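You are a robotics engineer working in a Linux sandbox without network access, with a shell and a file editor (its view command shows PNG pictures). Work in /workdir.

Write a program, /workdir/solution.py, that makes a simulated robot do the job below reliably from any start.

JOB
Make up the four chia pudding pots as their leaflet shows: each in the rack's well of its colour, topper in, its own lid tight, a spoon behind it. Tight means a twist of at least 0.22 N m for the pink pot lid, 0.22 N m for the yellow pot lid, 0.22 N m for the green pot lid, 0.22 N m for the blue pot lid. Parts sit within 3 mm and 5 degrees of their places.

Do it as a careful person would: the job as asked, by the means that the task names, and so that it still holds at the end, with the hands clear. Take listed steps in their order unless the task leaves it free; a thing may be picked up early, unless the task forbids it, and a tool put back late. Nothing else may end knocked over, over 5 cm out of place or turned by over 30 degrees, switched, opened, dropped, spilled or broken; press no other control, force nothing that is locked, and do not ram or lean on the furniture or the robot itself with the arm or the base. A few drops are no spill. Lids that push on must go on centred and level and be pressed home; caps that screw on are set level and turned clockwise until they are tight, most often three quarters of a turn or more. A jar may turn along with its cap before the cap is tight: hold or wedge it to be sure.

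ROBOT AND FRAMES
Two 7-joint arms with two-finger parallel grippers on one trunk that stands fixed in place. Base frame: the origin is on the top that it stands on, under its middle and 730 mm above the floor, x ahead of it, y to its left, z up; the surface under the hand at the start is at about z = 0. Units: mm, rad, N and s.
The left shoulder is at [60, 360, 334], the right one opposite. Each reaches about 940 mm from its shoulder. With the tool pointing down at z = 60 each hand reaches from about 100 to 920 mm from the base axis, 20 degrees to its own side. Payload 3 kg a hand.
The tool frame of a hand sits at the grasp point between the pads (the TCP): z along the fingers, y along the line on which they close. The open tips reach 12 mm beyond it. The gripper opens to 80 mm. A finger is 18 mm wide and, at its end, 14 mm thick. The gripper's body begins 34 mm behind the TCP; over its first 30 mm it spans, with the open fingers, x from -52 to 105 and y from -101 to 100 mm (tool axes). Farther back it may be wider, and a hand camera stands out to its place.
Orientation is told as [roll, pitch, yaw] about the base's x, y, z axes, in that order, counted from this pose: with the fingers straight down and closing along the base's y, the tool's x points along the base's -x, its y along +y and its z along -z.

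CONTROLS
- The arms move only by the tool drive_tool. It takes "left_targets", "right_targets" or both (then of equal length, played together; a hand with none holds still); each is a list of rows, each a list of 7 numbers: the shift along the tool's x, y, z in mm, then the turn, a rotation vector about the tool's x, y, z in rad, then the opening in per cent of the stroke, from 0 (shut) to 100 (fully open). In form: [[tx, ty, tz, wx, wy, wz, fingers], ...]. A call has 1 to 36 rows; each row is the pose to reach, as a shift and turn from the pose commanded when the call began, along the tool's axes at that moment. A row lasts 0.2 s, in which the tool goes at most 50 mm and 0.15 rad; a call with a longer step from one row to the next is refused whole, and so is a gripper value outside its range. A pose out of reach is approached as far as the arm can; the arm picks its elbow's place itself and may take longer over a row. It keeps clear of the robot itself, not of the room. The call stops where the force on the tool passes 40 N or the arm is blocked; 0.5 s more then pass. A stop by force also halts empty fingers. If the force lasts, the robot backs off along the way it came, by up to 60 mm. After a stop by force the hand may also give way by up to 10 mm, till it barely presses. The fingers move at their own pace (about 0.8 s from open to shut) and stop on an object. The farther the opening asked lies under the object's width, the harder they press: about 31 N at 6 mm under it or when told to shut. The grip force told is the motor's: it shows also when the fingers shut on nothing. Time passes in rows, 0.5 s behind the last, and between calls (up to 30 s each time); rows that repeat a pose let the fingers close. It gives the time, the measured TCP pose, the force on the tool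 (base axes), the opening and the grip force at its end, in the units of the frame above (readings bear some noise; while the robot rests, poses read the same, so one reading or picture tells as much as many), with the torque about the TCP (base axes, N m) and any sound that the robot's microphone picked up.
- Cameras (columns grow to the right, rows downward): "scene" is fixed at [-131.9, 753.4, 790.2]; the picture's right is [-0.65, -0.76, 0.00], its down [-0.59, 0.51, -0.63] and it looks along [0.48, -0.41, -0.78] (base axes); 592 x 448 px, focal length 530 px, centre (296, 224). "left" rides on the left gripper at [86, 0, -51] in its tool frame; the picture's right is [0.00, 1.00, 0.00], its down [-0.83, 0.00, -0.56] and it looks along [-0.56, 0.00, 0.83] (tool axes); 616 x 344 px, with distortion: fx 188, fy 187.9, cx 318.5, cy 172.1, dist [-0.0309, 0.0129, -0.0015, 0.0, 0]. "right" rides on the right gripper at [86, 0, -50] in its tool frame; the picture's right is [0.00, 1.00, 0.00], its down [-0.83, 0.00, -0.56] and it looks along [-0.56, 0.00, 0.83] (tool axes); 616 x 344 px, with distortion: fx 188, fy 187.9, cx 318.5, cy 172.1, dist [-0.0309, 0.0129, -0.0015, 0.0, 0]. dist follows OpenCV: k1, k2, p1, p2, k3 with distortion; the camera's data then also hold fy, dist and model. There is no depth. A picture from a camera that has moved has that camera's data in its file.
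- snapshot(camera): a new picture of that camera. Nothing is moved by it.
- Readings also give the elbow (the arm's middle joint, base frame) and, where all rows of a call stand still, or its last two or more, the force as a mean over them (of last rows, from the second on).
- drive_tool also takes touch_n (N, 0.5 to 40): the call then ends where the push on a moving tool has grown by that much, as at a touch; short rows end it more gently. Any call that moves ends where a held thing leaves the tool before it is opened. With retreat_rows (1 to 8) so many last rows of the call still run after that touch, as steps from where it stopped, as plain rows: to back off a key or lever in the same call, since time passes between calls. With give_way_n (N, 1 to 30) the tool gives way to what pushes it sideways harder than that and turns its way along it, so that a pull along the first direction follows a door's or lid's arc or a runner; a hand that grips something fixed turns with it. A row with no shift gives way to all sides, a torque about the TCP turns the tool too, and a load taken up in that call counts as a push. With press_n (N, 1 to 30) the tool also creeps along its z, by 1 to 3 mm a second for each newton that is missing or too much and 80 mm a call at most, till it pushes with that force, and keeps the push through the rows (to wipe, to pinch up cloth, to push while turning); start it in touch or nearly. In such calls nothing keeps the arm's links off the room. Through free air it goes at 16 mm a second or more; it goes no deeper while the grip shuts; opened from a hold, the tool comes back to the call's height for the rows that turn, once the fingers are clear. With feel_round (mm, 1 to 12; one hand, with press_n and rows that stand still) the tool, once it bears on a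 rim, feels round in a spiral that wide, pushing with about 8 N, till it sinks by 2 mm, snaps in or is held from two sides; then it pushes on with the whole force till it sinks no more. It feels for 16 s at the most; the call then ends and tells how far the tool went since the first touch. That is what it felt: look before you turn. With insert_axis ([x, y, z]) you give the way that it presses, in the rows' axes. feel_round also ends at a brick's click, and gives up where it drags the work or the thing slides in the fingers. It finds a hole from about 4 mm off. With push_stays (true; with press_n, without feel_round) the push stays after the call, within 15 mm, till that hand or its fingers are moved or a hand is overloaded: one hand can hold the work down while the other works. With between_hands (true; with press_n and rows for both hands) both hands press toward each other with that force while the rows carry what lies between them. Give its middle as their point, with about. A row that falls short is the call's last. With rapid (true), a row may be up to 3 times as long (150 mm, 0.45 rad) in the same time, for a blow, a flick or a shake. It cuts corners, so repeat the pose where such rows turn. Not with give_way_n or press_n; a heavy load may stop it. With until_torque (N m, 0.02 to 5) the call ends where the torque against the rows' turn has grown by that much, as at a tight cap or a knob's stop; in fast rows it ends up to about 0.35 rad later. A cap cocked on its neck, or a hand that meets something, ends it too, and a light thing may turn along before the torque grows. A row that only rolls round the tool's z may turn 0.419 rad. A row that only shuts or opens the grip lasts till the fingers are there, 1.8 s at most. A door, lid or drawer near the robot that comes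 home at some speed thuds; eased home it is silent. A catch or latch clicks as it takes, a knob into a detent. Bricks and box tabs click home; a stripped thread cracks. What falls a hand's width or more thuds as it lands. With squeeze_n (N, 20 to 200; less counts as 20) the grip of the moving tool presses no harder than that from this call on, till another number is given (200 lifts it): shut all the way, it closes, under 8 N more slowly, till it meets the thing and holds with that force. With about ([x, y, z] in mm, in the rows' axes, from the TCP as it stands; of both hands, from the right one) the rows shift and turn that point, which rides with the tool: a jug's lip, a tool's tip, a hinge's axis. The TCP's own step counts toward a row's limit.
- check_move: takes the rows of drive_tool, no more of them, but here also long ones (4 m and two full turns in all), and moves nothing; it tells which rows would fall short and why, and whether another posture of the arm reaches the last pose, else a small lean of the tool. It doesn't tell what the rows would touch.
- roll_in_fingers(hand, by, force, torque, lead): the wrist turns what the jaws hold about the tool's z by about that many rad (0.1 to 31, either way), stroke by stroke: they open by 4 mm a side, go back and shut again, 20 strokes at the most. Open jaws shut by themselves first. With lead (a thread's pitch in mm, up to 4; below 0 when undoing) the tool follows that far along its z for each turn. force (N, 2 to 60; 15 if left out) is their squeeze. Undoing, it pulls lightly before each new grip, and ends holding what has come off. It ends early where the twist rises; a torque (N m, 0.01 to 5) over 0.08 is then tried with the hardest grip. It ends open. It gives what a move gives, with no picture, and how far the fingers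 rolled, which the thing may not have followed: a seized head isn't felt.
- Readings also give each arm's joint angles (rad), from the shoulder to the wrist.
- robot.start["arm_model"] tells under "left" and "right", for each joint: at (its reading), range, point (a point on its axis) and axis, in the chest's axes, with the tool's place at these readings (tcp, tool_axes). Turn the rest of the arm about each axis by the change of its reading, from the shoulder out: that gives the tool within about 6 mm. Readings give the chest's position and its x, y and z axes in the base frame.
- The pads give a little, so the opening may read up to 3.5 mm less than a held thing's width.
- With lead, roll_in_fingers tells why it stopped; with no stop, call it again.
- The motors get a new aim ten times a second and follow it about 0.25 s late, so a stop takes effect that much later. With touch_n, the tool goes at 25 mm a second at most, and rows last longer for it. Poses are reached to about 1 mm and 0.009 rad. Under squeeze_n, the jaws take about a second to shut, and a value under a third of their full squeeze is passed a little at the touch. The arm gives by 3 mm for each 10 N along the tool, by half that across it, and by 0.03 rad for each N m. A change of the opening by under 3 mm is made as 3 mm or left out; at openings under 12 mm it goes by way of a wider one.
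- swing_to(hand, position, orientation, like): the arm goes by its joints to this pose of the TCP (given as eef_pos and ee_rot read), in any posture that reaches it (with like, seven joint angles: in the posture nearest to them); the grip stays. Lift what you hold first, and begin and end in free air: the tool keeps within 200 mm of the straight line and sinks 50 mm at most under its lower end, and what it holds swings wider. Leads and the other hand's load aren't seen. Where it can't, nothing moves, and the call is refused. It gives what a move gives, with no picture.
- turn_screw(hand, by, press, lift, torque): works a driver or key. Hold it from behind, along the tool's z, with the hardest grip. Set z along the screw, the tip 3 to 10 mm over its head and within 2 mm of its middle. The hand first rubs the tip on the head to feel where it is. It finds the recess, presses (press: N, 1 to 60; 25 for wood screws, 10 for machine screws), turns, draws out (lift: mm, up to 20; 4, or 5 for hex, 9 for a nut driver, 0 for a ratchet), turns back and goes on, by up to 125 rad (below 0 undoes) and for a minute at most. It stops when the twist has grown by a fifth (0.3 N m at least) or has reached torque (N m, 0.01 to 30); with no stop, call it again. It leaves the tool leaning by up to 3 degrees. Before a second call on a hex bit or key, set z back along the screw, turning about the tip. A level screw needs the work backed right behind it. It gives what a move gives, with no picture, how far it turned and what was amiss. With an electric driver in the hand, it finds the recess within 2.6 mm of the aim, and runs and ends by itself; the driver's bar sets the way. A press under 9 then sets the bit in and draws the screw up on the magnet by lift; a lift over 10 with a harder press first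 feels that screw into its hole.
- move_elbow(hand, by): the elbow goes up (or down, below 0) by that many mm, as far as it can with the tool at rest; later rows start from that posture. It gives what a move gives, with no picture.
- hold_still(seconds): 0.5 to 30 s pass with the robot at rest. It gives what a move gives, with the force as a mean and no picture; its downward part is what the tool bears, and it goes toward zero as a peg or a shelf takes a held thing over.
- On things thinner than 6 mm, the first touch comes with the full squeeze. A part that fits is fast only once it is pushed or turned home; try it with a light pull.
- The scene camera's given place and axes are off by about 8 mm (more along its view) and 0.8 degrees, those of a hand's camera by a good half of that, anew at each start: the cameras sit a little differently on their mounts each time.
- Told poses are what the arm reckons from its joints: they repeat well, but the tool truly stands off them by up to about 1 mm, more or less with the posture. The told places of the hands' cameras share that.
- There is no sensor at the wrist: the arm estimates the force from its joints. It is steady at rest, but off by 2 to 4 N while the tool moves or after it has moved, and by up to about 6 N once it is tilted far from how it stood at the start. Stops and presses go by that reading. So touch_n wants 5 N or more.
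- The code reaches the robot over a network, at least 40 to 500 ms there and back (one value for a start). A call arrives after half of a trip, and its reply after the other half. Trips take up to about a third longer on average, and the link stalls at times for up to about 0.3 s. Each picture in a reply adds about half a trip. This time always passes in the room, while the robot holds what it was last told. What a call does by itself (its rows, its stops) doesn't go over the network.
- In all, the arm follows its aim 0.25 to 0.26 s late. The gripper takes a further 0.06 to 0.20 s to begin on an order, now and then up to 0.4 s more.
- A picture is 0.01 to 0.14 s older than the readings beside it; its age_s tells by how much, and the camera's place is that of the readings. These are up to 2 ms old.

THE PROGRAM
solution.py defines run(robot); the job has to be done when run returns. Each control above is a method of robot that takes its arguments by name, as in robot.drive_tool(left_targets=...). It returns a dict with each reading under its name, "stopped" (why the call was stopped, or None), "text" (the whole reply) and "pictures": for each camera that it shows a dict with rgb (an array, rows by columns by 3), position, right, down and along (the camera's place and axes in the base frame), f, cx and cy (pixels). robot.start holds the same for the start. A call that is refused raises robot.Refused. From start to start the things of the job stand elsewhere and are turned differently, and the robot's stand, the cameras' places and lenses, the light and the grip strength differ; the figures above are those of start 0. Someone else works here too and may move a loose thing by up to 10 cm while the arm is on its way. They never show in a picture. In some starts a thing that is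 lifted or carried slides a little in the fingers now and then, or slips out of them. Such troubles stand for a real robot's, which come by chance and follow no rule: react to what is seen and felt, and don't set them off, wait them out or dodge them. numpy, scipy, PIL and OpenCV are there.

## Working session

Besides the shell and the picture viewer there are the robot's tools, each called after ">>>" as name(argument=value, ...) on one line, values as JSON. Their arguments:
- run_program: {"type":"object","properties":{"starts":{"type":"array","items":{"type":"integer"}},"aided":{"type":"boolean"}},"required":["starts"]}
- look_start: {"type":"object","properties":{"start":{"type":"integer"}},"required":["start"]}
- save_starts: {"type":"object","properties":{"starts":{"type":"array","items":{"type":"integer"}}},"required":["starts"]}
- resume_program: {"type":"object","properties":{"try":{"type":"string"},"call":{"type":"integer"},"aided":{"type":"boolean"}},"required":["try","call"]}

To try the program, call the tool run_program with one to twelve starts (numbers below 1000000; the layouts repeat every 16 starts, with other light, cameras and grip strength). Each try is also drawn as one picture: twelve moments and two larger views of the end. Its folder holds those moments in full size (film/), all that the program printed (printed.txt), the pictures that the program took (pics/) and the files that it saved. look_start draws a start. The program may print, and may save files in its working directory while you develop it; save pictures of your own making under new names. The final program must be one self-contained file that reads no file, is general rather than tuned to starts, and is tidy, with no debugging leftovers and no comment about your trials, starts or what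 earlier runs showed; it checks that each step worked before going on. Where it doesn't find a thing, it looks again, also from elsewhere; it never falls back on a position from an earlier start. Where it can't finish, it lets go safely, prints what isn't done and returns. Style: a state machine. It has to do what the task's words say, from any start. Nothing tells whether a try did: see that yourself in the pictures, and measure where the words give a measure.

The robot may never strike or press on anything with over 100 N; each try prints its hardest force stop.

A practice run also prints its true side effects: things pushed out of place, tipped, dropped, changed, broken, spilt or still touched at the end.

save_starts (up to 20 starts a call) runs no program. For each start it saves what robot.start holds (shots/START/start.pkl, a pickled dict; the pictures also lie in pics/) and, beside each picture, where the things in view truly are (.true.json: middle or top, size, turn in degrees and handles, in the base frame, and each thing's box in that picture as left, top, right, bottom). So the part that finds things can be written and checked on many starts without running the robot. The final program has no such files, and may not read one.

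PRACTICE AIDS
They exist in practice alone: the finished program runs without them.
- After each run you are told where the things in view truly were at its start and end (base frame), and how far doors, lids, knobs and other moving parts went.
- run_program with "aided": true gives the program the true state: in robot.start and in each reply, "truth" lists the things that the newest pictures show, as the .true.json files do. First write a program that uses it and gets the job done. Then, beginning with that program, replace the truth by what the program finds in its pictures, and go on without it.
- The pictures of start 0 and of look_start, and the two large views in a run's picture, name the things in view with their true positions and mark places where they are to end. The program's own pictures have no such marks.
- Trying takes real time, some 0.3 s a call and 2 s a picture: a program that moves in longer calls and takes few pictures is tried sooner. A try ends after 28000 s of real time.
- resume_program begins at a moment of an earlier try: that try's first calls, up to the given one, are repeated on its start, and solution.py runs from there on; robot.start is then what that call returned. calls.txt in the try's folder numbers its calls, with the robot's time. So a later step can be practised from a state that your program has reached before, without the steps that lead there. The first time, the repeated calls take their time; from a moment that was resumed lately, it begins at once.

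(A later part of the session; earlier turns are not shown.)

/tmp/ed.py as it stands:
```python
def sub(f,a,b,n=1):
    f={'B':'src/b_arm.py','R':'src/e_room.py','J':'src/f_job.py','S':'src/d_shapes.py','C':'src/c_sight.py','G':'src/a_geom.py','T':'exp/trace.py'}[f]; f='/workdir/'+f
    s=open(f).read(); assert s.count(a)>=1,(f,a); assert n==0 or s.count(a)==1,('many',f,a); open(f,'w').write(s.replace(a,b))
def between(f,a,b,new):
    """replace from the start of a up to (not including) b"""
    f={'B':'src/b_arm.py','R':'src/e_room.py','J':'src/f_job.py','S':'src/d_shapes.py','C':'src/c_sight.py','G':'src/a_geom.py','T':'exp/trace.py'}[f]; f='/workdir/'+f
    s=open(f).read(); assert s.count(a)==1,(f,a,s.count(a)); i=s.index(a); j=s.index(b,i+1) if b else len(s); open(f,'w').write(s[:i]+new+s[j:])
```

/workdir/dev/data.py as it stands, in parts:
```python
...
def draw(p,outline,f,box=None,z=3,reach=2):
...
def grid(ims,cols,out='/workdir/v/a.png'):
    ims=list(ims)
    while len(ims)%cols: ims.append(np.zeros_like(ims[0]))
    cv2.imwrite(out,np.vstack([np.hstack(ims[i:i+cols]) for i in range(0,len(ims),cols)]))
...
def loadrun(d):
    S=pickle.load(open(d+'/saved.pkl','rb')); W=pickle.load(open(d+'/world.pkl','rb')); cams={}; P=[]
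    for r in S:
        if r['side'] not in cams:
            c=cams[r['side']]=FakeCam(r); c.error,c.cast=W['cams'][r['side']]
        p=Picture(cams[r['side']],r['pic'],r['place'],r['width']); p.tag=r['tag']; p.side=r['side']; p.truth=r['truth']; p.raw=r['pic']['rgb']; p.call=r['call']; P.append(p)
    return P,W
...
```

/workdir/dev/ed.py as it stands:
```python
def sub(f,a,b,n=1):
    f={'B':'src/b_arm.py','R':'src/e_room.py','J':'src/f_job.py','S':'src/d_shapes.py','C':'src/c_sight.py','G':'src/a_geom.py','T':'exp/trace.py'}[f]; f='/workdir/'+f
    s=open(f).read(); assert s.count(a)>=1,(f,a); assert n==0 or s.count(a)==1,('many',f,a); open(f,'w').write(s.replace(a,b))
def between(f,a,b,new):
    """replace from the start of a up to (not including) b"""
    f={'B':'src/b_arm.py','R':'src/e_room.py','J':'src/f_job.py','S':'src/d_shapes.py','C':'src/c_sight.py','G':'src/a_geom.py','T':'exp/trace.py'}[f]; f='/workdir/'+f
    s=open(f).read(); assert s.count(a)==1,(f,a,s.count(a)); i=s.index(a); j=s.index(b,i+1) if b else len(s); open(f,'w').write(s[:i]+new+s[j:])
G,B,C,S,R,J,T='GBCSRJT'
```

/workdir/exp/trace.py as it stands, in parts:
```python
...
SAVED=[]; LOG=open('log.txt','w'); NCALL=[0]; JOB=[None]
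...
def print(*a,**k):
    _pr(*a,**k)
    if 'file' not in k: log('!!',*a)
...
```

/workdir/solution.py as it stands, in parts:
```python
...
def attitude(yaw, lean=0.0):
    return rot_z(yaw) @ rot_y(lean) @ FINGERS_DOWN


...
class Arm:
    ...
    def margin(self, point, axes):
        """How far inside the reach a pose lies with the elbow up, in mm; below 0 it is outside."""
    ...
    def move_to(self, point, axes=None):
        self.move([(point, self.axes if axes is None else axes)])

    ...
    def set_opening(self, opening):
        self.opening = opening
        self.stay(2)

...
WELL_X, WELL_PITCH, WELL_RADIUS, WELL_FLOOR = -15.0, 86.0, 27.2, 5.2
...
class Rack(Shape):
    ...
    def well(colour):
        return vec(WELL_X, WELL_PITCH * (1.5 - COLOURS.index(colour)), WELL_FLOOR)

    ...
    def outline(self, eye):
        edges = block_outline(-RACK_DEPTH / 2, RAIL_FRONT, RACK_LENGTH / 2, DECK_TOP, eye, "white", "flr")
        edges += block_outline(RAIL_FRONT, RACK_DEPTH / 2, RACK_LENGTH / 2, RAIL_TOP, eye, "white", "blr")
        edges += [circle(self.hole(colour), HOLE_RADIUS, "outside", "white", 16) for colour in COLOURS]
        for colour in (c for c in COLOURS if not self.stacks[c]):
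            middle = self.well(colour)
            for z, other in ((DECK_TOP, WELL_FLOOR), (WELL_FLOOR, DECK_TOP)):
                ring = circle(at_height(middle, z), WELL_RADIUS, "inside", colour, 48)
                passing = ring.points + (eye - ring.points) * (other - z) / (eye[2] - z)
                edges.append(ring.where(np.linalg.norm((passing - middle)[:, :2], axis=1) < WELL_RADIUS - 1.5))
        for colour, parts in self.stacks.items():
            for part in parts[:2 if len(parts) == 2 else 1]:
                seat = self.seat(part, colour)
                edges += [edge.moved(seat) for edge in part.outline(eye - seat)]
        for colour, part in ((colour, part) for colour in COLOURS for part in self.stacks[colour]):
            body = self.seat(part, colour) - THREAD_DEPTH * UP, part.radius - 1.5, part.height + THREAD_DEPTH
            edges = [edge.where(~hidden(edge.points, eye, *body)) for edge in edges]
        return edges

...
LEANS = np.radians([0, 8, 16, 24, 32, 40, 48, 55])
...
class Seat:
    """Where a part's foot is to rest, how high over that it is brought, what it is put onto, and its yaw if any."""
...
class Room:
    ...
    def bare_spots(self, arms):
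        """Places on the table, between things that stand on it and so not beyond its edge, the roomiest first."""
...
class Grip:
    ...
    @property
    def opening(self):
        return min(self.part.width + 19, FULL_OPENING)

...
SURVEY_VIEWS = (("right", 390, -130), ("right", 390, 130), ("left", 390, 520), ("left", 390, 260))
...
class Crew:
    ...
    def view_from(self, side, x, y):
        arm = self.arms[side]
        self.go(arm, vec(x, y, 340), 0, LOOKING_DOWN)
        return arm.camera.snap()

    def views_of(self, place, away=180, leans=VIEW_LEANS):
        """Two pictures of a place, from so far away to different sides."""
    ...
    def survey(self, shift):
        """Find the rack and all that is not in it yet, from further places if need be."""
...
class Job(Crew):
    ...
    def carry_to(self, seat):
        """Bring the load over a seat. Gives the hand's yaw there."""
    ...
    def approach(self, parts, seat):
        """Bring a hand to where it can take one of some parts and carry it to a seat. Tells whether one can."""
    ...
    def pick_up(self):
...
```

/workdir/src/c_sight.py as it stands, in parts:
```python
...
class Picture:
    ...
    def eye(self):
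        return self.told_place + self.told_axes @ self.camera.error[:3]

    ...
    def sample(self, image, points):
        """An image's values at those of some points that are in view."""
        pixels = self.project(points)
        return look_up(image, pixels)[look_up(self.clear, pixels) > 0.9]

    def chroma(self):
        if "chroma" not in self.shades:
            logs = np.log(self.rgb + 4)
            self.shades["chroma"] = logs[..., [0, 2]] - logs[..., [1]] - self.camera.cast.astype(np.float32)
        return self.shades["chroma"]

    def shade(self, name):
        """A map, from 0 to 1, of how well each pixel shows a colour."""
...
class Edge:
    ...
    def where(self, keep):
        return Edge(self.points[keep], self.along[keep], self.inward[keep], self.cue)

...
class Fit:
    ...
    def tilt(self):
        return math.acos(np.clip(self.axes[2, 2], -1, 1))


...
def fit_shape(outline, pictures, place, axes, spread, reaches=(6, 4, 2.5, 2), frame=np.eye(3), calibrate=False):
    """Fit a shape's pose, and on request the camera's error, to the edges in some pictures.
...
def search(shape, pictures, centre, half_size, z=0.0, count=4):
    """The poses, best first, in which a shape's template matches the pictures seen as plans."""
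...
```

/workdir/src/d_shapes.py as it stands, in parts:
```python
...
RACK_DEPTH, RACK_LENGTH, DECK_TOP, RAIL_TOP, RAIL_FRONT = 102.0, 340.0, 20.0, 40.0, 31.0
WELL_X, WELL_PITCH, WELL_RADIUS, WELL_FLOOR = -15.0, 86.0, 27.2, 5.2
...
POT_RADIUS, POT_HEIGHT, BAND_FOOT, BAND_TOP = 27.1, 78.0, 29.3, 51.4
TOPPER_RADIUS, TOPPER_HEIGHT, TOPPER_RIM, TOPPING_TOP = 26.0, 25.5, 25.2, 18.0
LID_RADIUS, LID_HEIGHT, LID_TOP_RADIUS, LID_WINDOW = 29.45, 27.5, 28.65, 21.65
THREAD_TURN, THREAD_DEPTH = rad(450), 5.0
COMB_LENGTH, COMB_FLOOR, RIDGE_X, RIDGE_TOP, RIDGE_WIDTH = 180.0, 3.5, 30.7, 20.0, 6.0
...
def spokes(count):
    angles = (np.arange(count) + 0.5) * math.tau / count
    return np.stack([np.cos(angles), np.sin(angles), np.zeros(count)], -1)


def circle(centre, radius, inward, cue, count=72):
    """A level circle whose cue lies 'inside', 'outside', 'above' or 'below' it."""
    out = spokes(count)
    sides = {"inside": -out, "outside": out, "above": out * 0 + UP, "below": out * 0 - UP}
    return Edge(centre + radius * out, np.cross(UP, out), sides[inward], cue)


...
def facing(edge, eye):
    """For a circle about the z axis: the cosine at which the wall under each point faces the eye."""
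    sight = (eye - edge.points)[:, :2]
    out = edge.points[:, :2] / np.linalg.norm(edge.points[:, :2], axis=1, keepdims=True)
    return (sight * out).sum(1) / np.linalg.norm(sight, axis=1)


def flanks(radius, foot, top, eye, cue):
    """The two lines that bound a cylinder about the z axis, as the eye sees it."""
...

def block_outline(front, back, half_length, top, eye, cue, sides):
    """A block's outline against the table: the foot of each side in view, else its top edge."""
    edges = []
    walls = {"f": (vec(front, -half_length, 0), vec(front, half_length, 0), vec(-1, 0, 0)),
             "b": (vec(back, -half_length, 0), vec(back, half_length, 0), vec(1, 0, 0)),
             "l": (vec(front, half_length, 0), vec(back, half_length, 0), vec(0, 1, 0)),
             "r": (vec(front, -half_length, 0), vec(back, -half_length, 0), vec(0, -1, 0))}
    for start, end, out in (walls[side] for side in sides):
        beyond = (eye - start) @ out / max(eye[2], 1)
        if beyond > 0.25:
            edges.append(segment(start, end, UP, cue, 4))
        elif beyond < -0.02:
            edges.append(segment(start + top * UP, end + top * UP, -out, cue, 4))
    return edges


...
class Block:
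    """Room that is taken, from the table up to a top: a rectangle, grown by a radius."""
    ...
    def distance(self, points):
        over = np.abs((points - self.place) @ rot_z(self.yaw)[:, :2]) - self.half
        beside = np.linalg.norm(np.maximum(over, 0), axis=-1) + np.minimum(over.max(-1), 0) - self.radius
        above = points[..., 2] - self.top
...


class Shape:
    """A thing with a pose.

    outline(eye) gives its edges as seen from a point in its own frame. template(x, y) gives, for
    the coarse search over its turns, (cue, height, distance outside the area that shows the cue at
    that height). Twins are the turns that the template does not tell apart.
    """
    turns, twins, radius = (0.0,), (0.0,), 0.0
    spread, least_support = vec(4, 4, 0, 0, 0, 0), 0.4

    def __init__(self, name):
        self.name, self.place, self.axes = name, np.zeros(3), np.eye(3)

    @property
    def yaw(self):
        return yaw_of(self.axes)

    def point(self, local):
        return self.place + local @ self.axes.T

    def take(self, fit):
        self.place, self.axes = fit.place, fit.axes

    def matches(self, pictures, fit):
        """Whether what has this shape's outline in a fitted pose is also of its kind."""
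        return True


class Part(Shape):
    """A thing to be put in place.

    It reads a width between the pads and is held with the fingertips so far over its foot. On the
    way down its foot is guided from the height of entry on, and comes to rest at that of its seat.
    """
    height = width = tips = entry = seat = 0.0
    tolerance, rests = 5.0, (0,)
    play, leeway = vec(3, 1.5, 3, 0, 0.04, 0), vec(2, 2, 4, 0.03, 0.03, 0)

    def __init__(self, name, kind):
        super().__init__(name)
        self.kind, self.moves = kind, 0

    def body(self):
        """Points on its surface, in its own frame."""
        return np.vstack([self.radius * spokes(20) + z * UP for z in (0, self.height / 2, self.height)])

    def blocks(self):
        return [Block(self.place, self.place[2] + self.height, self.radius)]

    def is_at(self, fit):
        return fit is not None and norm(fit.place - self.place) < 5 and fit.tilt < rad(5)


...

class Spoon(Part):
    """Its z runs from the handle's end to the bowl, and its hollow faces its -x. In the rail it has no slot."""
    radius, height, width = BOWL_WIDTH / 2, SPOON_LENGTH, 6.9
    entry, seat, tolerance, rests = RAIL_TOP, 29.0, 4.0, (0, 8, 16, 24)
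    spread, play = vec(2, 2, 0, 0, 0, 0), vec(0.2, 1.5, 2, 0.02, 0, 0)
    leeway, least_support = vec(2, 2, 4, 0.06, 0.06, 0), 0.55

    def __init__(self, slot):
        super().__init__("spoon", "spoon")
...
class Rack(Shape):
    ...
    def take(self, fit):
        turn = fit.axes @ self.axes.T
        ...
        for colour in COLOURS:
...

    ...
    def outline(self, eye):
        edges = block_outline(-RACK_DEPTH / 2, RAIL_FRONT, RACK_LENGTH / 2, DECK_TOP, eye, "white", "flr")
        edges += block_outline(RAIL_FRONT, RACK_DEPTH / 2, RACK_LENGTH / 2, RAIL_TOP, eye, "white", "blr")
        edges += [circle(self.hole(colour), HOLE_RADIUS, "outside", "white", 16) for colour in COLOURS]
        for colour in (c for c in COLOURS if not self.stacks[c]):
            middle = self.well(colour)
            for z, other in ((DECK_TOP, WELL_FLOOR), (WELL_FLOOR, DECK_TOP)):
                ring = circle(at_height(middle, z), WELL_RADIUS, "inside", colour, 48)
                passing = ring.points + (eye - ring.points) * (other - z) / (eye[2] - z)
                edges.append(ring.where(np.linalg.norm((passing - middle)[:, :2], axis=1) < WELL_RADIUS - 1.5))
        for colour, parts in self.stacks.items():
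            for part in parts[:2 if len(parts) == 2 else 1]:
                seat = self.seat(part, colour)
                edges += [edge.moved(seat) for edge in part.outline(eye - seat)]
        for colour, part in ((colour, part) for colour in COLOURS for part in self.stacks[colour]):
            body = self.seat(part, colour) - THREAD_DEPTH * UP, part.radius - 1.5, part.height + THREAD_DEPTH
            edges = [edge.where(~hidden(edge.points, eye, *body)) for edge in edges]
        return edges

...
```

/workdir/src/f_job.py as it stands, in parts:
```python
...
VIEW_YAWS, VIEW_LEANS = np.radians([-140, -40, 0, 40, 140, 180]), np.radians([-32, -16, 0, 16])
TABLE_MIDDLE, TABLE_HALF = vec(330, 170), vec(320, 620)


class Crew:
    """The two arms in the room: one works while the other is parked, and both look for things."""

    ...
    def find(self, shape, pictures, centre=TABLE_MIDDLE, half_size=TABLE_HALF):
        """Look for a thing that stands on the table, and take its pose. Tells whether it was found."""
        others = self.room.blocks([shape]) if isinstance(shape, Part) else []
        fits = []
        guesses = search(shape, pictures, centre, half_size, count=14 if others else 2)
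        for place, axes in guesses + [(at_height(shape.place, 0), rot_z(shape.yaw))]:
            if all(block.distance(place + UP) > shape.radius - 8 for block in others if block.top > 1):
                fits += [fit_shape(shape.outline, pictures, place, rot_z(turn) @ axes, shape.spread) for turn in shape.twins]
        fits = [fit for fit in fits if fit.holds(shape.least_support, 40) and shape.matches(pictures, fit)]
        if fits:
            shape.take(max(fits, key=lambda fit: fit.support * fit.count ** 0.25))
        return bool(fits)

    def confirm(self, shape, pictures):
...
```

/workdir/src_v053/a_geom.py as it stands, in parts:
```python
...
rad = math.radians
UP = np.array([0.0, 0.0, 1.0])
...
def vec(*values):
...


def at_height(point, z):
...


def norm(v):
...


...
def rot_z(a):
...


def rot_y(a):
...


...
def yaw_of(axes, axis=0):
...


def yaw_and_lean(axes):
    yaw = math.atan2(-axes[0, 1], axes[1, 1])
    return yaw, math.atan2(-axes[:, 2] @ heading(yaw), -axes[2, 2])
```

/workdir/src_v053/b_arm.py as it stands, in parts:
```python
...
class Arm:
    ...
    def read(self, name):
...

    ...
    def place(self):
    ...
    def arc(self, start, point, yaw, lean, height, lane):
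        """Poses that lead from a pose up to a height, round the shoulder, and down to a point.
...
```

View /workdir/v/a.png

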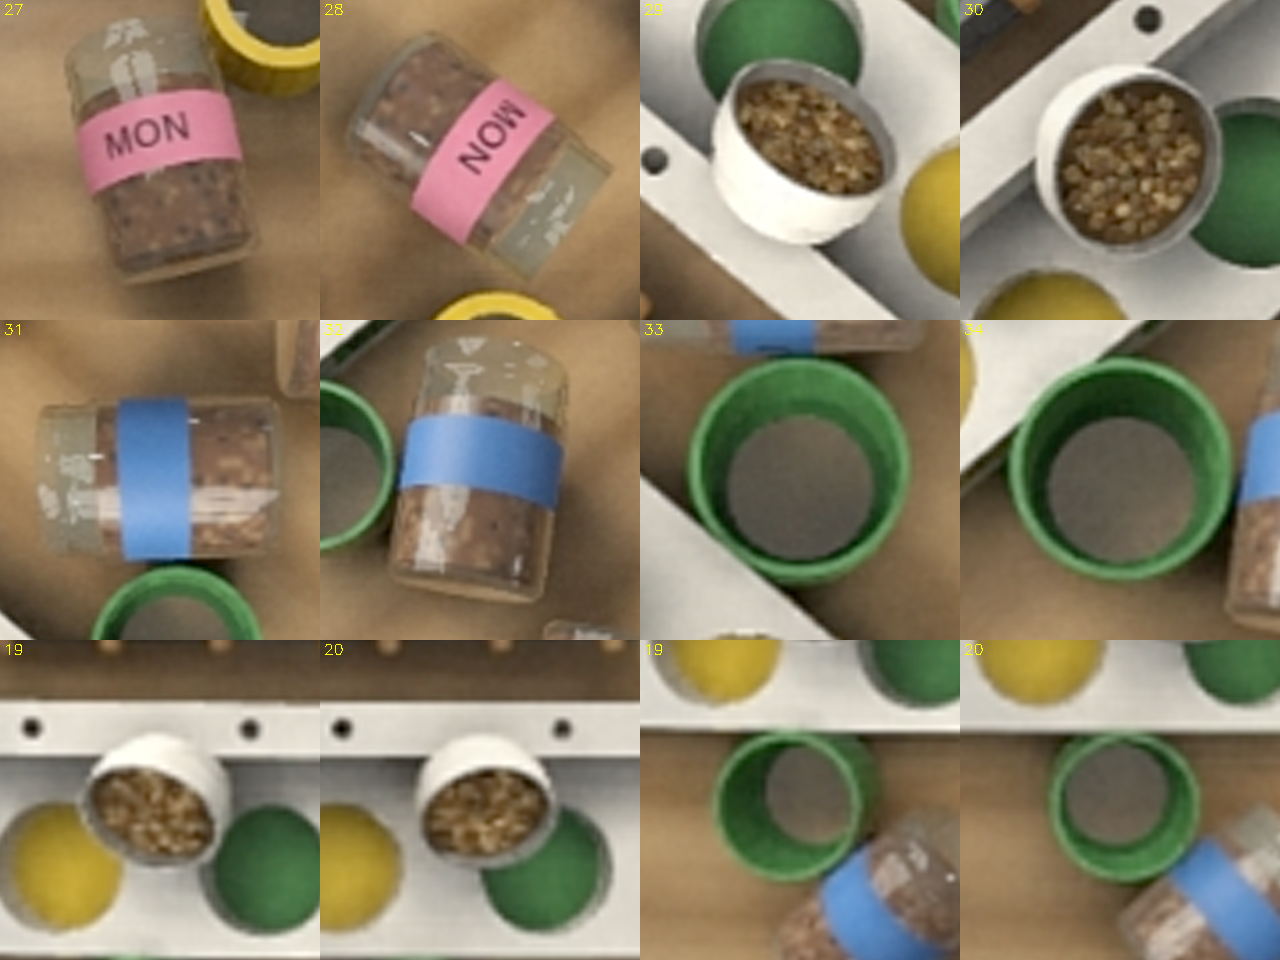

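```bash
cd /workdir; cp -r src src_v056; python3 - <<'E'
exec(open('/workdir/dev/ed.py').read())
# ---- geometry
sub(G,'''def yaw_and_lean(axes):''','''def tilt_of(axes):
    return math.acos(np.clip(axes[2, 2], -1, 1))


def yaw_and_lean(axes):''')
sub(C,'''        return math.acos(np.clip(self.axes[2, 2], -1, 1))''','''        return tilt_of(self.axes)''')
sub(C,'''    @property
    def tilt(self):''','''    @property
    def merit(self):
        return self.support * self.count ** 0.25

    @property
    def tilt(self):''')
# ---- shapes
sub(S,'''def block_outline(''','''def brim(radius, z, outward, eye, cue):
    """What the upper (outward 1) or lower (-1) edge of a cylinder about the z axis adds to its outline."""
    in_view = (eye[2] - z) * outward > 0
    ring = circle(z * UP, radius, "inside" if in_view else "below" if outward > 0 else "above", cue)
    return ring.where(facing(ring, eye) < -0.1 if in_view else facing(ring, eye) > 0.15)


def seen_through(edge, eye, centre, radius):
    """The part of an edge for which the line of sight passes through a level disc."""
    passing = edge.points + (eye - edge.points) * (centre[2] - edge.points[:, 2:]) / (eye[2] - edge.points[:, 2:])
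    return edge.where(np.linalg.norm(passing - centre, axis=1) < radius)


def block_outline(''')
sub(S,'''                ring = circle(at_height(middle, z), WELL_RADIUS, "inside", colour, 48)
                passing = ring.points + (eye - ring.points) * (other - z) / (eye[2] - z)
                edges.append(ring.where(np.linalg.norm((passing - middle)[:, :2], axis=1) < WELL_RADIUS - 1.5))
''','''                ring = circle(at_height(middle, z), WELL_RADIUS, "inside", colour, 48)
                edges.append(seen_through(ring, eye, at_height(middle, other), WELL_RADIUS - 1.5))
''')
sub(S,'''TOPPER_RADIUS, TOPPER_HEIGHT, TOPPER_RIM, TOPPING_TOP = 26.0, 25.5, 25.2, 18.0
''','''TOPPER_RADIUS, TOPPER_HEIGHT, TOPPER_RIM, TOPPING_TOP = 26.0, 25.5, 25.2, 18.0
PLUG_RADIUS, PLUG_HEIGHT = 22.0, 12.7
''')
between(S,'class Part(Shape):','class Spoon(Part):','''class Patch(Shape):
    """A round patch of one colour, whatever it belongs to."""

    def template(self, x, y):
        return [(self.name, 0.0, np.hypot(x, y) - 20)]


class Part(Shape):
    """A thing to be put in place.

    It reads a width between the pads and is held with the fingertips so far over its foot. On the
    way down its foot is guided from the height of entry on, and comes to rest at that of its seat.
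    Where it lies astray, any way up, it shows by its patches and is taken at a hold on its axis.
    """
    height = width = tips = entry = seat = 0.0
    tolerance, rests, holds = 5.0, (0,), (20.0, 7.0, 24.0, 3.0)
    play, leeway = vec(3, 1.5, 3, 0, 0.04, 0), vec(2, 2, 4, 0.03, 0.03, 0)

    def __init__(self, name, kind):
        super().__init__(name)
        self.kind, self.patches, self.moves, self.astray = kind, [kind], 0, False

    @property
    def middle(self):
        return self.point(self.height / 2 * UP)

    def extent(self, tilt):
        """How far it reaches above and below its middle when it is tilted."""
        return self.height / 2 * abs(math.cos(tilt)) + self.radius * abs(math.sin(tilt))

    def resting(self, spot, tilt, yaw):
        """Its pose when it rests over a spot, tilted toward a yaw."""
        axes = rot_z(yaw) @ rot_y(tilt)
        return spot + self.extent(tilt) * UP - self.height / 2 * axes[:, 2], axes

    def rest_on(self, seat):
        self.place, self.axes = self.resting(seat.place, seat.tilt, seat.yaw or 0)
        self.astray = seat.tilt > 0

    def body(self):
        """Points on its surface, in its own frame."""
        return np.vstack([self.radius * spokes(20) + z * UP for z in np.linspace(0, self.height, 4)])

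    def blocks(self):
        tilt = tilt_of(self.axes)
        corner = self.radius * abs(math.cos(tilt))
        return [Block(self.middle, self.middle[2] + self.extent(tilt), corner,
                      (self.height / 2 * math.sin(tilt), self.radius - corner), yaw_of(self.axes, 2))]

    def is_at(self, fit):
        return fit is not None and norm(fit.place - self.place) < 5 and fit.tilt < rad(5)


class Pot(Part):
    radius, height, width = POT_RADIUS, POT_HEIGHT, 53.5
    tips, entry, seat, tolerance, holds = 50.0, DECK_TOP, 6.0, 9.0, (60.0, 39.0)

    def outline(self, eye):
        cue = "rose" if self.kind == "pink" else self.kind  # the pudding's brown bleeds into the pink band
        arcs = [circle(z * UP, POT_RADIUS, side, cue, 96) for z, side in ((BAND_FOOT, "above"), (BAND_TOP, "below"))]
        sides = flanks(POT_RADIUS, BAND_FOOT, BAND_TOP, eye, cue) if self.astray else []
        return [arc.where(facing(arc, eye) > 0.25) for arc in arcs] + sides

    def matches(self, pictures, fit):
        """The end with the pudding is redder than the empty neck."""
        if not self.astray or fit.tilt < rad(30):
            return True
        ends = [fit.place + np.vstack([12 * spokes(8) + z * UP for z in heights]) @ fit.axes.T
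                for heights in ((8, 12, 16), (66, 70, 74))]
        pudding, neck = (np.concatenate([p.sample(p.chroma()[..., 0], end) for p in pictures]) for end in ends)
        return min(len(pudding), len(neck)) > 10 and np.median(pudding) > np.median(neck)

    def template(self, x, y):
        outside = np.hypot(x, y) - POT_RADIUS
        return [(self.kind, BAND_FOOT, outside), (self.kind, BAND_TOP, -outside)]


class Topper(Part):
    radius, height, width = TOPPER_RADIUS, TOPPER_HEIGHT, 50.5
    tips, entry, seat = 14.0, 84.0, 71.3

    def __init__(self, name, kind):
        super().__init__(name, kind)
        self.patches = ["grey", "red" if kind == "strawberry" else "brown"]

    def shows_topping(self, eye):
        return eye[2] - TOPPING_TOP > 0.5 * norm(eye[:2])

    def outline(self, eye):
        rim = circle(TOPPER_HEIGHT * UP, TOPPER_RIM, "inside", "ridge")
        if not self.astray:
            return [rim]
        return [rim if self.shows_topping(eye) else brim(TOPPER_RIM, TOPPER_HEIGHT, 1, eye, "any"),
                brim(PLUG_RADIUS, 0, -1, eye, "any"), *flanks(PLUG_RADIUS, 0, PLUG_HEIGHT - 3, eye, "any"),
                *flanks(TOPPER_RIM, PLUG_HEIGHT, TOPPER_HEIGHT, eye, "any")]

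    def matches(self, pictures, fit):
        """It shows its topping, or else its white wall."""
        points = fit.place + (np.vstack([5 * spokes(12), 10 * spokes(12)]) + TOPPING_TOP * UP) @ fit.axes.T
        from_above = [p for p in pictures if not self.astray or self.shows_topping((p.eye - fit.place) @ fit.axes)]
        cue = self.patches[bool(from_above)]
        shown = np.concatenate([p.sample(p.shade(cue), points) for p in from_above or pictures])
        return len(shown) > 0 and shown.mean() > 0.5

    def template(self, x, y):
        return [(cue, TOPPER_HEIGHT, np.abs(np.hypot(x, y) - TOPPER_RIM) - 2) for cue in ("light", "grey")]


class Lid(Part):
    radius, height, width = LID_RADIUS, LID_HEIGHT, 58.4
    tips, entry, seat, tolerance = 6.0, 97.0, 77.0, 4.0

    def outline(self, eye):
        window = circle(LID_HEIGHT * UP, LID_WINDOW, "outside", self.kind, 48)
        if eye[2] - LID_HEIGHT < 0.2 * norm(eye[:2]):
            window = seen_through(window, eye, 0 * UP, LID_RADIUS - 4)
        return [brim(LID_RADIUS, 0, -1, eye, self.kind), brim(LID_TOP_RADIUS, LID_HEIGHT, 1, eye, self.kind),
                window, *flanks(LID_RADIUS, 0, LID_HEIGHT - 2, eye, self.kind)]

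    def matches(self, pictures, fit):
        """It fits no better the other way up."""
        if self.astray or fit.place[2] > 1:
            return True
        flipped = fit_shape(self.outline, pictures, fit.place + LID_HEIGHT * UP, rot_y(math.pi), self.spread)
        return fit.support >= flipped.support

    def template(self, x, y):
        r = np.hypot(x, y)
        return [(self.kind, 0.0, r - LID_RADIUS), (self.kind, LID_HEIGHT, r - LID_TOP_RADIUS),
                (self.kind, LID_HEIGHT, LID_WINDOW - r)]


''')
# ---- crew
sub(J,'''shape.take(max(fits, key=lambda fit: fit.support * fit.count ** 0.25))
        return bool(fits)
''','''shape.take(max(fits, key=lambda fit: fit.merit))
        return bool(fits)

    def find_astray(self, part, pictures, half_size, heights):
        """Look round its last place for a part that lies any way up, perhaps on other things."""
        fits, others = [], self.room.blocks([part])
        for cue, z in product(part.patches, heights):
            for middle, _ in search(Patch(cue), pictures, part.middle, vec(half_size, half_size), z, count=2):
                near = sorted(pictures, key=lambda picture: norm(picture.eye - middle))[:2]
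                for axes in ANY_WAY_UP:
                    guess = middle - part.height / 2 * axes[:, 2]
                    fit = fit_shape(part.outline, near, guess, axes, ASTRAY_SPREAD, (12, 8, 5, 3, 2))
                    points = fit.place + part.body() @ fit.axes.T
                    if (fit.holds(part.least_support, 40) and points[:, 2].min() > -6 and part.matches(near, fit)
                            and all(block.distance(points.mean(0)) > 0 for block in others)):
                        fits.append(fit)
        if fits:
            part.take(max(fits, key=lambda fit: fit.merit))
        return bool(fits)
''')
sub(J,'''TABLE_MIDDLE, TABLE_HALF''','''ANY_WAY_UP = [rot_z(rad(yaw)) @ rot_y(rad(tilt)) for tilt in range(0, 181, 45) for yaw in range(0, 360, 45)
              if tilt % 180 or not yaw]
ASTRAY_SPREAD = vec(15, 15, 15, 0.5, 0.5, 0.5)
TABLE_MIDDLE, TABLE_HALF''',0) if False else None
sub(J,'''TABLE_MIDDLE, TABLE_HALF = vec(330, 170), vec(320, 620)
''','''TABLE_MIDDLE, TABLE_HALF = vec(330, 170), vec(320, 620)
ANY_WAY_UP = [rot_z(rad(yaw)) @ rot_y(rad(tilt)) for tilt in range(0, 181, 45) for yaw in range(0, 360, 45)
              if tilt % 180 or not yaw]
ASTRAY_SPREAD = vec(15, 15, 15, 0.5, 0.5, 0.5)
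''')
E
cat > dev/t_stray.py <<'E'
# t_stray.py rundir pics name x y [half heights]
exec(open('/workdir/dev/data.py').read())
import time
def mk(name):
    w=name.split(); k=w[0]
    p=(Topper if 'topper' in name else Lid if 'lid' in name else Pot)(name,k); p.astray=True; return p
class RM:
    def blocks(s,i): return []
def go(P,idx,name,xy,half,heights,truth=None):
    c=Crew.__new__(Crew); c.room=RM(); p=mk(name); p.place=vec(*xy,0); t=time.time()
    ps=[P[i] for i in idx]; ok=c.find_astray(p,ps,half,heights)
    near=sorted(ps,key=lambda q:norm(q.eye-p.middle))[:2]
    f=fit_shape(p.outline,near,p.place,p.axes,ASTRAY_SPREAD,(2,))
    print(name,ok,p.middle.round(1),'tilt %.0f bear %.0f sup %.2f n %d'%(math.degrees(f.tilt),math.degrees(yaw_of(f.axes,2)),f.support,f.count),truth,'%.0fs'%(time.time()-t))
    return [draw(q,p.outline,f,z=260) for q in near]
if __name__=='__main__':
    P,W=loadrun('runs/056_start1004'); ims=[]
    for name,c,i in (('pink pot',(191,-93,27),27),('granola topper',(350,41,43),29),('blue pot',(213,18,27),31),('green lid',(256,61,14),33)):
        ims+=go(P,range(19,27),name,(c[0]+40,c[1]+30),250,(25,60,95),c)
        ims+=go(P,[i,i+1],name,c[:2],40,(c[2],),c)
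    grid(ims,4)
E
python3 dev/t_stray.py
```

```text
pink pot True [192.  -93.9  25.2] tilt 89 bear 13 sup 0.93 n 195 (191, -93, 27) 9s
pink pot True [192.5 -93.5  26.1] tilt 89 bear 13 sup 0.97 n 197 (191, -93, 27) 2s
granola topper True [ 247.8 -139.9   23.8] tilt 31 bear 22 sup 0.65 n 147 (350, 41, 43) 13s
granola topper True [349.4  40.5  43.6] tilt 43 bear -176 sup 0.55 n 143 (350, 41, 43) 4s
blue pot True [213.   17.7  25.8] tilt 91 bear -48 sup 0.93 n 196 (213, 18, 27) 5s
blue pot True [213.1  17.7  26.8] tilt 90 bear -49 sup 0.98 n 198 (213, 18, 27) 1s
green lid True [254.4  59.2  11.6] tilt 176 bear 110 sup 0.81 n 212 (256, 61, 14) 11s
green lid True [255.6  60.7  14.8] tilt 179 bear -108 sup 0.88 n 203 (256, 61, 14) 4s
```

View /workdir/v/a.png

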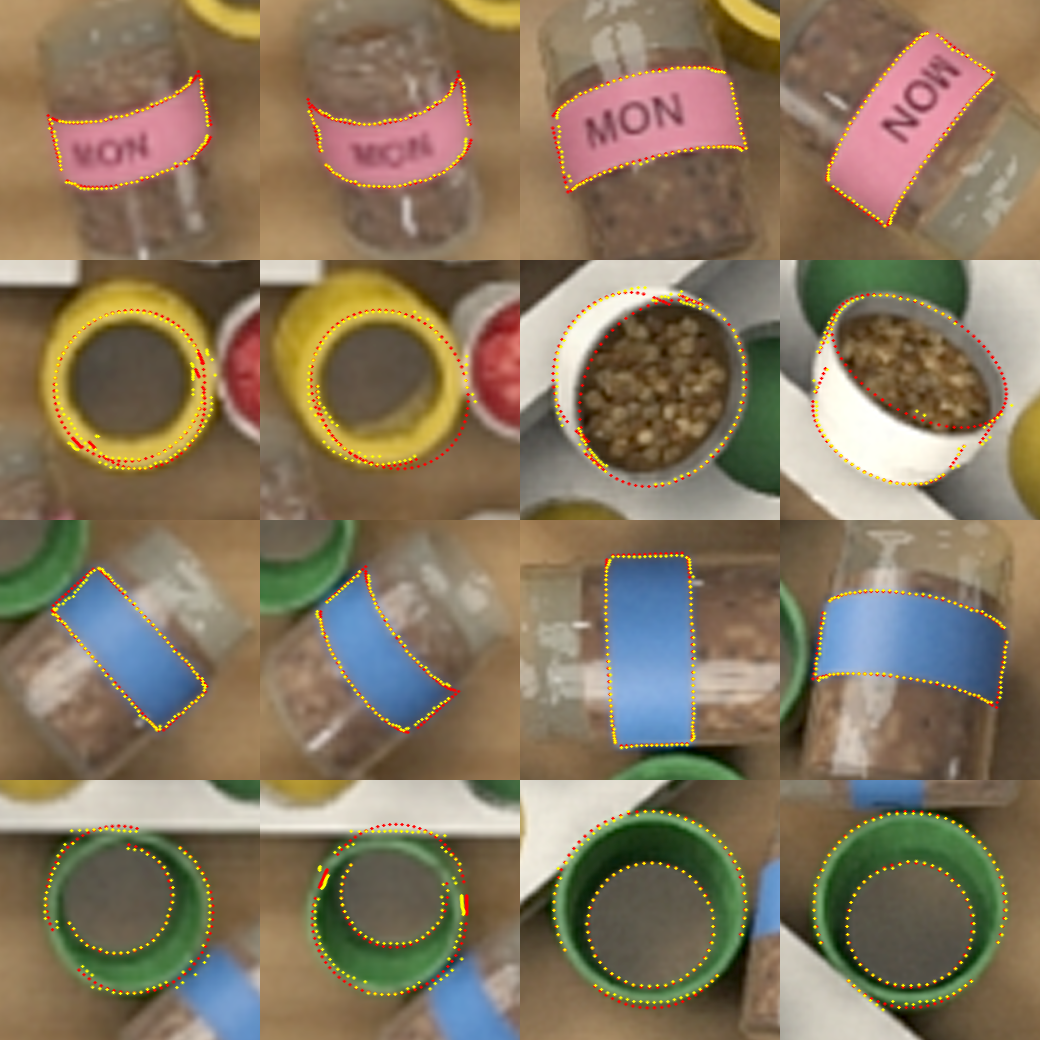

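```bash
cd /workdir; python3 - <<'E'
exec(open('/workdir/dev/ed.py').read())
between(S,'''        rim = circle(TOPPER_HEIGHT * UP, TOPPER_RIM, "inside", "ridge")''','''    def matches(self, pictures, fit):
        """It shows its topping''','''        if not self.astray:
            return [circle(TOPPER_HEIGHT * UP, TOPPER_RIM, "inside", "ridge")]
        edges = [brim(TOPPER_RADIUS, TOPPER_HEIGHT, 1, eye, "white"), brim(PLUG_RADIUS, 0, -1, eye, "white"),
                 *flanks(TOPPER_RADIUS, PLUG_HEIGHT, TOPPER_HEIGHT, eye, "white")]
        if self.shows_topping(eye):
            edges += opening(0 * UP, TOPPING_RADIUS, TOPPING_TOP, TOPPER_HEIGHT, eye, self.patches[1])
        return edges

''')
sub(S,'''def block_outline(''','''def opening(centre, radius, floor, top, eye, cue):
    """The outline of what can be seen of a round hollow's floor."""
    return [seen_through(circle(at_height(centre, z), radius, "inside", cue, 48), eye, at_height(centre, other),
                         radius - 1.5) for z, other in ((top, floor), (floor, top))]


def block_outline(''')
between(S,'''            middle = self.well(colour)
''','''        for colour, parts in self.stacks.items():''','''            edges += hollow(self.well(colour), WELL_RADIUS, WELL_FLOOR, DECK_TOP, eye, colour)
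''')
sub(S,'def opening(','def hollow('); sub(S,'edges += opening(','edges += hollow(')
sub(S,'PLUG_RADIUS, PLUG_HEIGHT = 22.0, 12.7','PLUG_RADIUS, PLUG_HEIGHT, TOPPING_RADIUS = 22.0, 12.7, 23.5')
E
cat > exp/e42.py <<'E'
def experiment(job):
    rng=np.random.default_rng(int(abs(job.arms['left'].camera.seat[0][0]*1e4))%9999)
    job.survey(0); room=job.room
    parts=[p for p in room.kit if p in room.parts and isinstance(p,Topper)]+[p for p in room.kit if p in room.parts and isinstance(p,Lid)][:2]
    for part in parts:
        try:
            spots=[s for s in room.bare_spots(job.arms.values()) if s[0]>230] or room.bare_spots(job.arms.values())
            seat=Seat(spots[rng.integers(min(4,len(spots)))],80) if rng.random()<.7 else Seat(room.rack.point(vec(0,rng.uniform(-150,150),20)),70)
            L=LEANS.copy(); LEANS[:]=rad(48); ok=job.approach([part],seat); LEANS[:]=L
            if not ok: continue
            job.pick_up(); yaw=job.carry_to(seat); arm=job.grip.arm
            new=next(rad(l) for l in (-75,-60,-50,-40,-30,-20,0) if arm.margin(arm.place+30*UP,attitude(yaw,rad(l)))>5)
            try: arm.move_to(arm.place+30*UP,attitude(yaw,new))
            except Trouble as t: print(t)
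            arm.set_opening(80); job.load=None; room.parts.remove(part)
            arm.move_to(arm.place+50*UP,attitude(yaw,0))
        except Trouble as t:
            print(t); job.load=None; job.worker.set_opening(80)
    n0=len(SAVED)
    pictures=[job.view_from(*v) for v in SURVEY_VIEWS]
    T={}
    for r in SAVED[n0:]:
        for t in r['truth']: T[(t['name'],)+tuple(int(v//15) for v in t['centre'][:2])]=t
    seen=[]
    for t in T.values():
        if any(k in t['name'] for k in ('pudding pot','topper','pot lid')) and (t['tilt']>5 or t['foot_top_z'][0]>3) and t['centre'][2]>0 and all(norm(vec(*t['centre'])-c)>10 for c in seen):
            seen.append(vec(*t['centre']))
            try:
                n=len(SAVED); job.views_of(vec(*t['centre']),80,LEANS[:5]); print(n,t['name'],t['centre'],t['tilt'],t['yaw'])
            except Trouble as e: print(e)
    print('survey from',n0)
E
mkdir -p /tmp/b; cat src_v056/*.py exp/trace.py exp/e42.py > solution.py
```

```text
(no output)
```

>>> run_program(starts=[1005,1006,1007], aided=true)

```text
start 1005: the program ran to its end; ended at 159 s after 59 calls; force stops 0; side effects: cp topper0 is still touched; picture: runs/057_start1005/film.png
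truly, at the start (base frame, mm): white pot rack middle [334.0, 347.0, 20.0], turned -90.0 degrees; pink pudding pot middle [330.0, 36.0, 39.0], turned -97.0 degrees; strawberry topper middle [119.0, 66.0, 13.0], turned -91.0 degrees; bamboo spoon middle [470.0, 419.0, 20.0], turned 90.0 degrees; yellow pudding pot middle [457.0, 559.0, 39.0], turned -106.0 degrees; bamboo spoon middle [470.0, 373.0, 20.0], turned 90.0 degrees; green pudding pot middle [365.0, 673.0, 39.0], turned -68.0 degrees; strawberry topper middle [363.0, 576.0, 13.0], turned 120.0 degrees; bamboo spoon middle [470.0, 327.0, 20.0], turned 90.0 degrees; blue pudding pot middle [488.0, 185.0, 39.0], turned -116.0 degrees; granola topper middle [397.0, 117.0, 13.0], turned -175.0 degrees; bamboo spoon middle [470.0, 281.0, 20.0], turned 90.0 degrees; pink pot lid middle [217.0, 541.0, 14.0], turned -28.0 degrees; yellow pot lid middle [185.0, 162.0, 14.0], turned -79.0 degrees; green pot lid middle [498.0, 11.0, 14.0], turned 98.0 degrees; blue pot lid middle [544.0, 618.0, 14.0], turned -95.0 degrees
truly, at the end (base frame, mm): white pot rack middle [334.0, 347.0, 20.0], turned -90.0 degrees; pink pudding pot middle [330.0, 36.0, 39.0], turned -97.0 degrees; strawberry topper middle [334.0, 326.0, 103.0], turned -101.0 degrees; bamboo spoon middle [470.0, 419.0, 20.0], turned 90.0 degrees; yellow pudding pot middle [457.0, 559.0, 39.0], turned -106.0 degrees; bamboo spoon middle [470.0, 373.0, 20.0], turned 90.0 degrees; green pudding pot middle [365.0, 673.0, 39.0], turned -68.0 degrees; strawberry topper middle [363.0, 576.0, 13.0], turned 120.0 degrees; bamboo spoon middle [470.0, 327.0, 20.0], turned 90.0 degrees; blue pudding pot middle [488.0, 185.0, 39.0], turned -116.0 degrees; granola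 topper middle [397.0, 117.0, 13.0], turned -175.0 degrees; bamboo spoon middle [470.0, 281.0, 20.0], turned 90.0 degrees; pink pot lid middle [217.0, 541.0, 14.0], turned -28.0 degrees; yellow pot lid middle [185.0, 162.0, 14.0], turned -79.0 degrees; blue pot lid middle [544.0, 618.0, 14.0], turned -95.0 degrees; grey spoon comb middle [455.0, 350.0, 10.0], turned -90.0 degrees
Traceback (most recent call last):
  File "solution.py", line 2144, in run
    try: (globals().get('experiment') or Job.run)(job)
         ~~~~~~~~~~~~~~~~~~~~~~~~~~~~~~~~~~~~~~~~^^^^^
  File "solution.py", line 2160, in experiment
    new=next(rad(l) for l in (-75,-60,-50,-40,-30,-20,0) if arm.margin(arm.place+30*UP,attitude(yaw,rad(l)))>5)
StopIteration

start 1006: the program ran to its end; ended at 173 s after 62 calls; force stops 0; side effects: cp topper2 is still touched; picture: runs/057_start1006/film.png
truly, at the start (base frame, mm): white pot rack middle [323.0, 350.0, 20.0], turned -90.0 degrees; pink pudding pot middle [331.0, 32.0, 39.0], turned -91.0 degrees; strawberry topper middle [149.0, 45.0, 13.0], turned -81.0 degrees; bamboo spoon middle [456.0, 421.0, 20.0], turned 91.0 degrees; yellow pudding pot middle [464.0, 571.0, 39.0], turned -64.0 degrees; granola topper middle [180.0, 489.0, 13.0], turned -67.0 degrees; bamboo spoon middle [457.0, 375.0, 20.0], turned 91.0 degrees; green pudding pot middle [368.0, 661.0, 39.0], turned -68.0 degrees; strawberry topper middle [209.0, 572.0, 13.0], turned -88.0 degrees; bamboo spoon middle [458.0, 329.0, 20.0], turned 91.0 degrees; blue pudding pot middle [457.0, 195.0, 39.0], turned -102.0 degrees; granola topper middle [330.0, 110.0, 13.0], turned -73.0 degrees; bamboo spoon middle [458.0, 283.0, 20.0], turned 91.0 degrees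; pink pot lid middle [141.0, 664.0, 14.0], turned -64.0 degrees; yellow pot lid middle [137.0, 177.0, 14.0], turned -104.0 degrees; green pot lid middle [524.0, 76.0, 14.0], turned -30.0 degrees
truly, at the end (base frame, mm): white pot rack middle [323.0, 350.0, 20.0], turned -90.0 degrees; strawberry topper middle [149.0, 45.0, 13.0], turned -81.0 degrees; bamboo spoon middle [456.0, 421.0, 20.0], turned 91.0 degrees; yellow pudding pot middle [464.0, 571.0, 39.0], turned -64.0 degrees; granola topper middle [180.0, 489.0, 13.0], turned -67.0 degrees; bamboo spoon middle [457.0, 375.0, 20.0], turned 91.0 degrees; green pudding pot middle [368.0, 661.0, 39.0], turned -68.0 degrees; strawberry topper middle [241.0, 90.0, 93.0], turned -47.0 degrees; bamboo spoon middle [458.0, 329.0, 20.0], turned 91.0 degrees; blue pudding pot middle [457.0, 195.0, 39.0], turned -102.0 degrees; granola topper middle [330.0, 110.0, 13.0], turned -73.0 degrees; bamboo spoon middle [458.0, 283.0, 20.0], turned 91.0 degrees; pink pot lid middle [141.0, 664.0, 14.0], turned -64.0 degrees; yellow pot lid middle [137.0, 177.0, 14.0], turned -104.0 degrees; green pot lid middle [524.0, 76.0, 14.0], turned -30.0 degrees; blue pot lid middle [486.0, 658.0, 14.0], turned -76.0 degrees
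Traceback (most recent call last):
  File "solution.py", line 2144, in run
    try: (globals().get('experiment') or Job.run)(job)
         ~~~~~~~~~~~~~~~~~~~~~~~~~~~~~~~~~~~~~~~~^^^^^
  File "solution.py", line 2160, in experiment
    new=next(rad(l) for l in (-75,-60,-50,-40,-30,-20,0) if arm.margin(arm.place+30*UP,attitude(yaw,rad(l)))>5)
StopIteration

start 1007: the program ran to its end; ended at 241 s after 82 calls; force stops 0; side effects: cp lid1 is still touched; picture: runs/057_start1007/film.png
truly, at the start (base frame, mm): white pot rack middle [300.0, 50.0, 20.0], turned -89.0 degrees; pink pudding pot middle [325.0, -255.0, 39.0], turned -90.0 degrees; strawberry topper middle [177.0, -263.0, 13.0], turned 40.0 degrees; bamboo spoon middle [463.0, 152.0, 20.0], turned 77.0 degrees; yellow pudding pot middle [415.0, 266.0, 39.0], turned -102.0 degrees; granola topper middle [134.0, 144.0, 13.0], turned -55.0 degrees; bamboo spoon middle [453.0, 107.0, 20.0], turned 77.0 degrees; green pudding pot middle [324.0, 363.0, 39.0], turned -69.0 degrees; strawberry topper middle [327.0, 276.0, 13.0], turned -109.0 degrees; bamboo spoon middle [442.0, 62.0, 20.0], turned 77.0 degrees; blue pudding pot middle [443.0, -121.0, 39.0], turned -94.0 degrees; granola topper middle [343.0, -172.0, 13.0], turned 108.0 degrees; bamboo spoon middle [432.0, 17.0, 20.0], turned 77.0 degrees; pink pot lid middle [220.0, 345.0, 14.0], turned -96.0 degrees; yellow pot lid middle [185.0, -146.0, 14.0], turned -118.0 degrees; green pot lid middle [505.0, -279.0, 14.0], turned -67.0 degrees
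truly, at the end (base frame, mm): white pot rack middle [300.0, 50.0, 20.0], turned -89.0 degrees; pink pudding pot middle [325.0, -255.0, 39.0], turned -90.0 degrees; strawberry topper middle [430.0, -36.0, 13.0], turned -147.0 degrees; bamboo spoon middle [463.0, 152.0, 20.0], turned 77.0 degrees; yellow pudding pot middle [415.0, 266.0, 39.0], turned -102.0 degrees; granola topper middle [134.0, 144.0, 13.0], turned -55.0 degrees; bamboo spoon middle [453.0, 107.0, 20.0], turned 77.0 degrees; green pudding pot middle [324.0, 363.0, 39.0], turned -69.0 degrees; strawberry topper middle [327.0, 276.0, 13.0], turned -109.0 degrees; bamboo spoon middle [442.0, 62.0, 20.0], turned 77.0 degrees; blue pudding pot middle [443.0, -121.0, 39.0], turned -94.0 degrees; granola topper middle [343.0, -172.0, 13.0], turned 108.0 degrees; bamboo spoon middle [432.0, 18.0, 20.0], turned 77.0 degrees; pink pot lid middle [220.0, 345.0, 14.0], turned -96.0 degrees; yellow pot lid middle [509.0, 300.0, 94.0], turned -7.0 degrees; green pot lid middle [505.0, -279.0, 14.0], turned -67.0 degrees
Traceback (most recent call last):
  File "solution.py", line 2144, in run
    try: (globals().get('experiment') or Job.run)(job)
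         ~~~~~~~~~~~~~~~~~~~~~~~~~~~~~~~~~~~~~~~~^^^^^
  File "solution.py", line 2160, in experiment
    new=next(rad(l) for l in (-75,-60,-50,-40,-30,-20,0) if arm.margin(arm.place+30*UP,attitude(yaw,rad(l)))>5)
StopIteration
```

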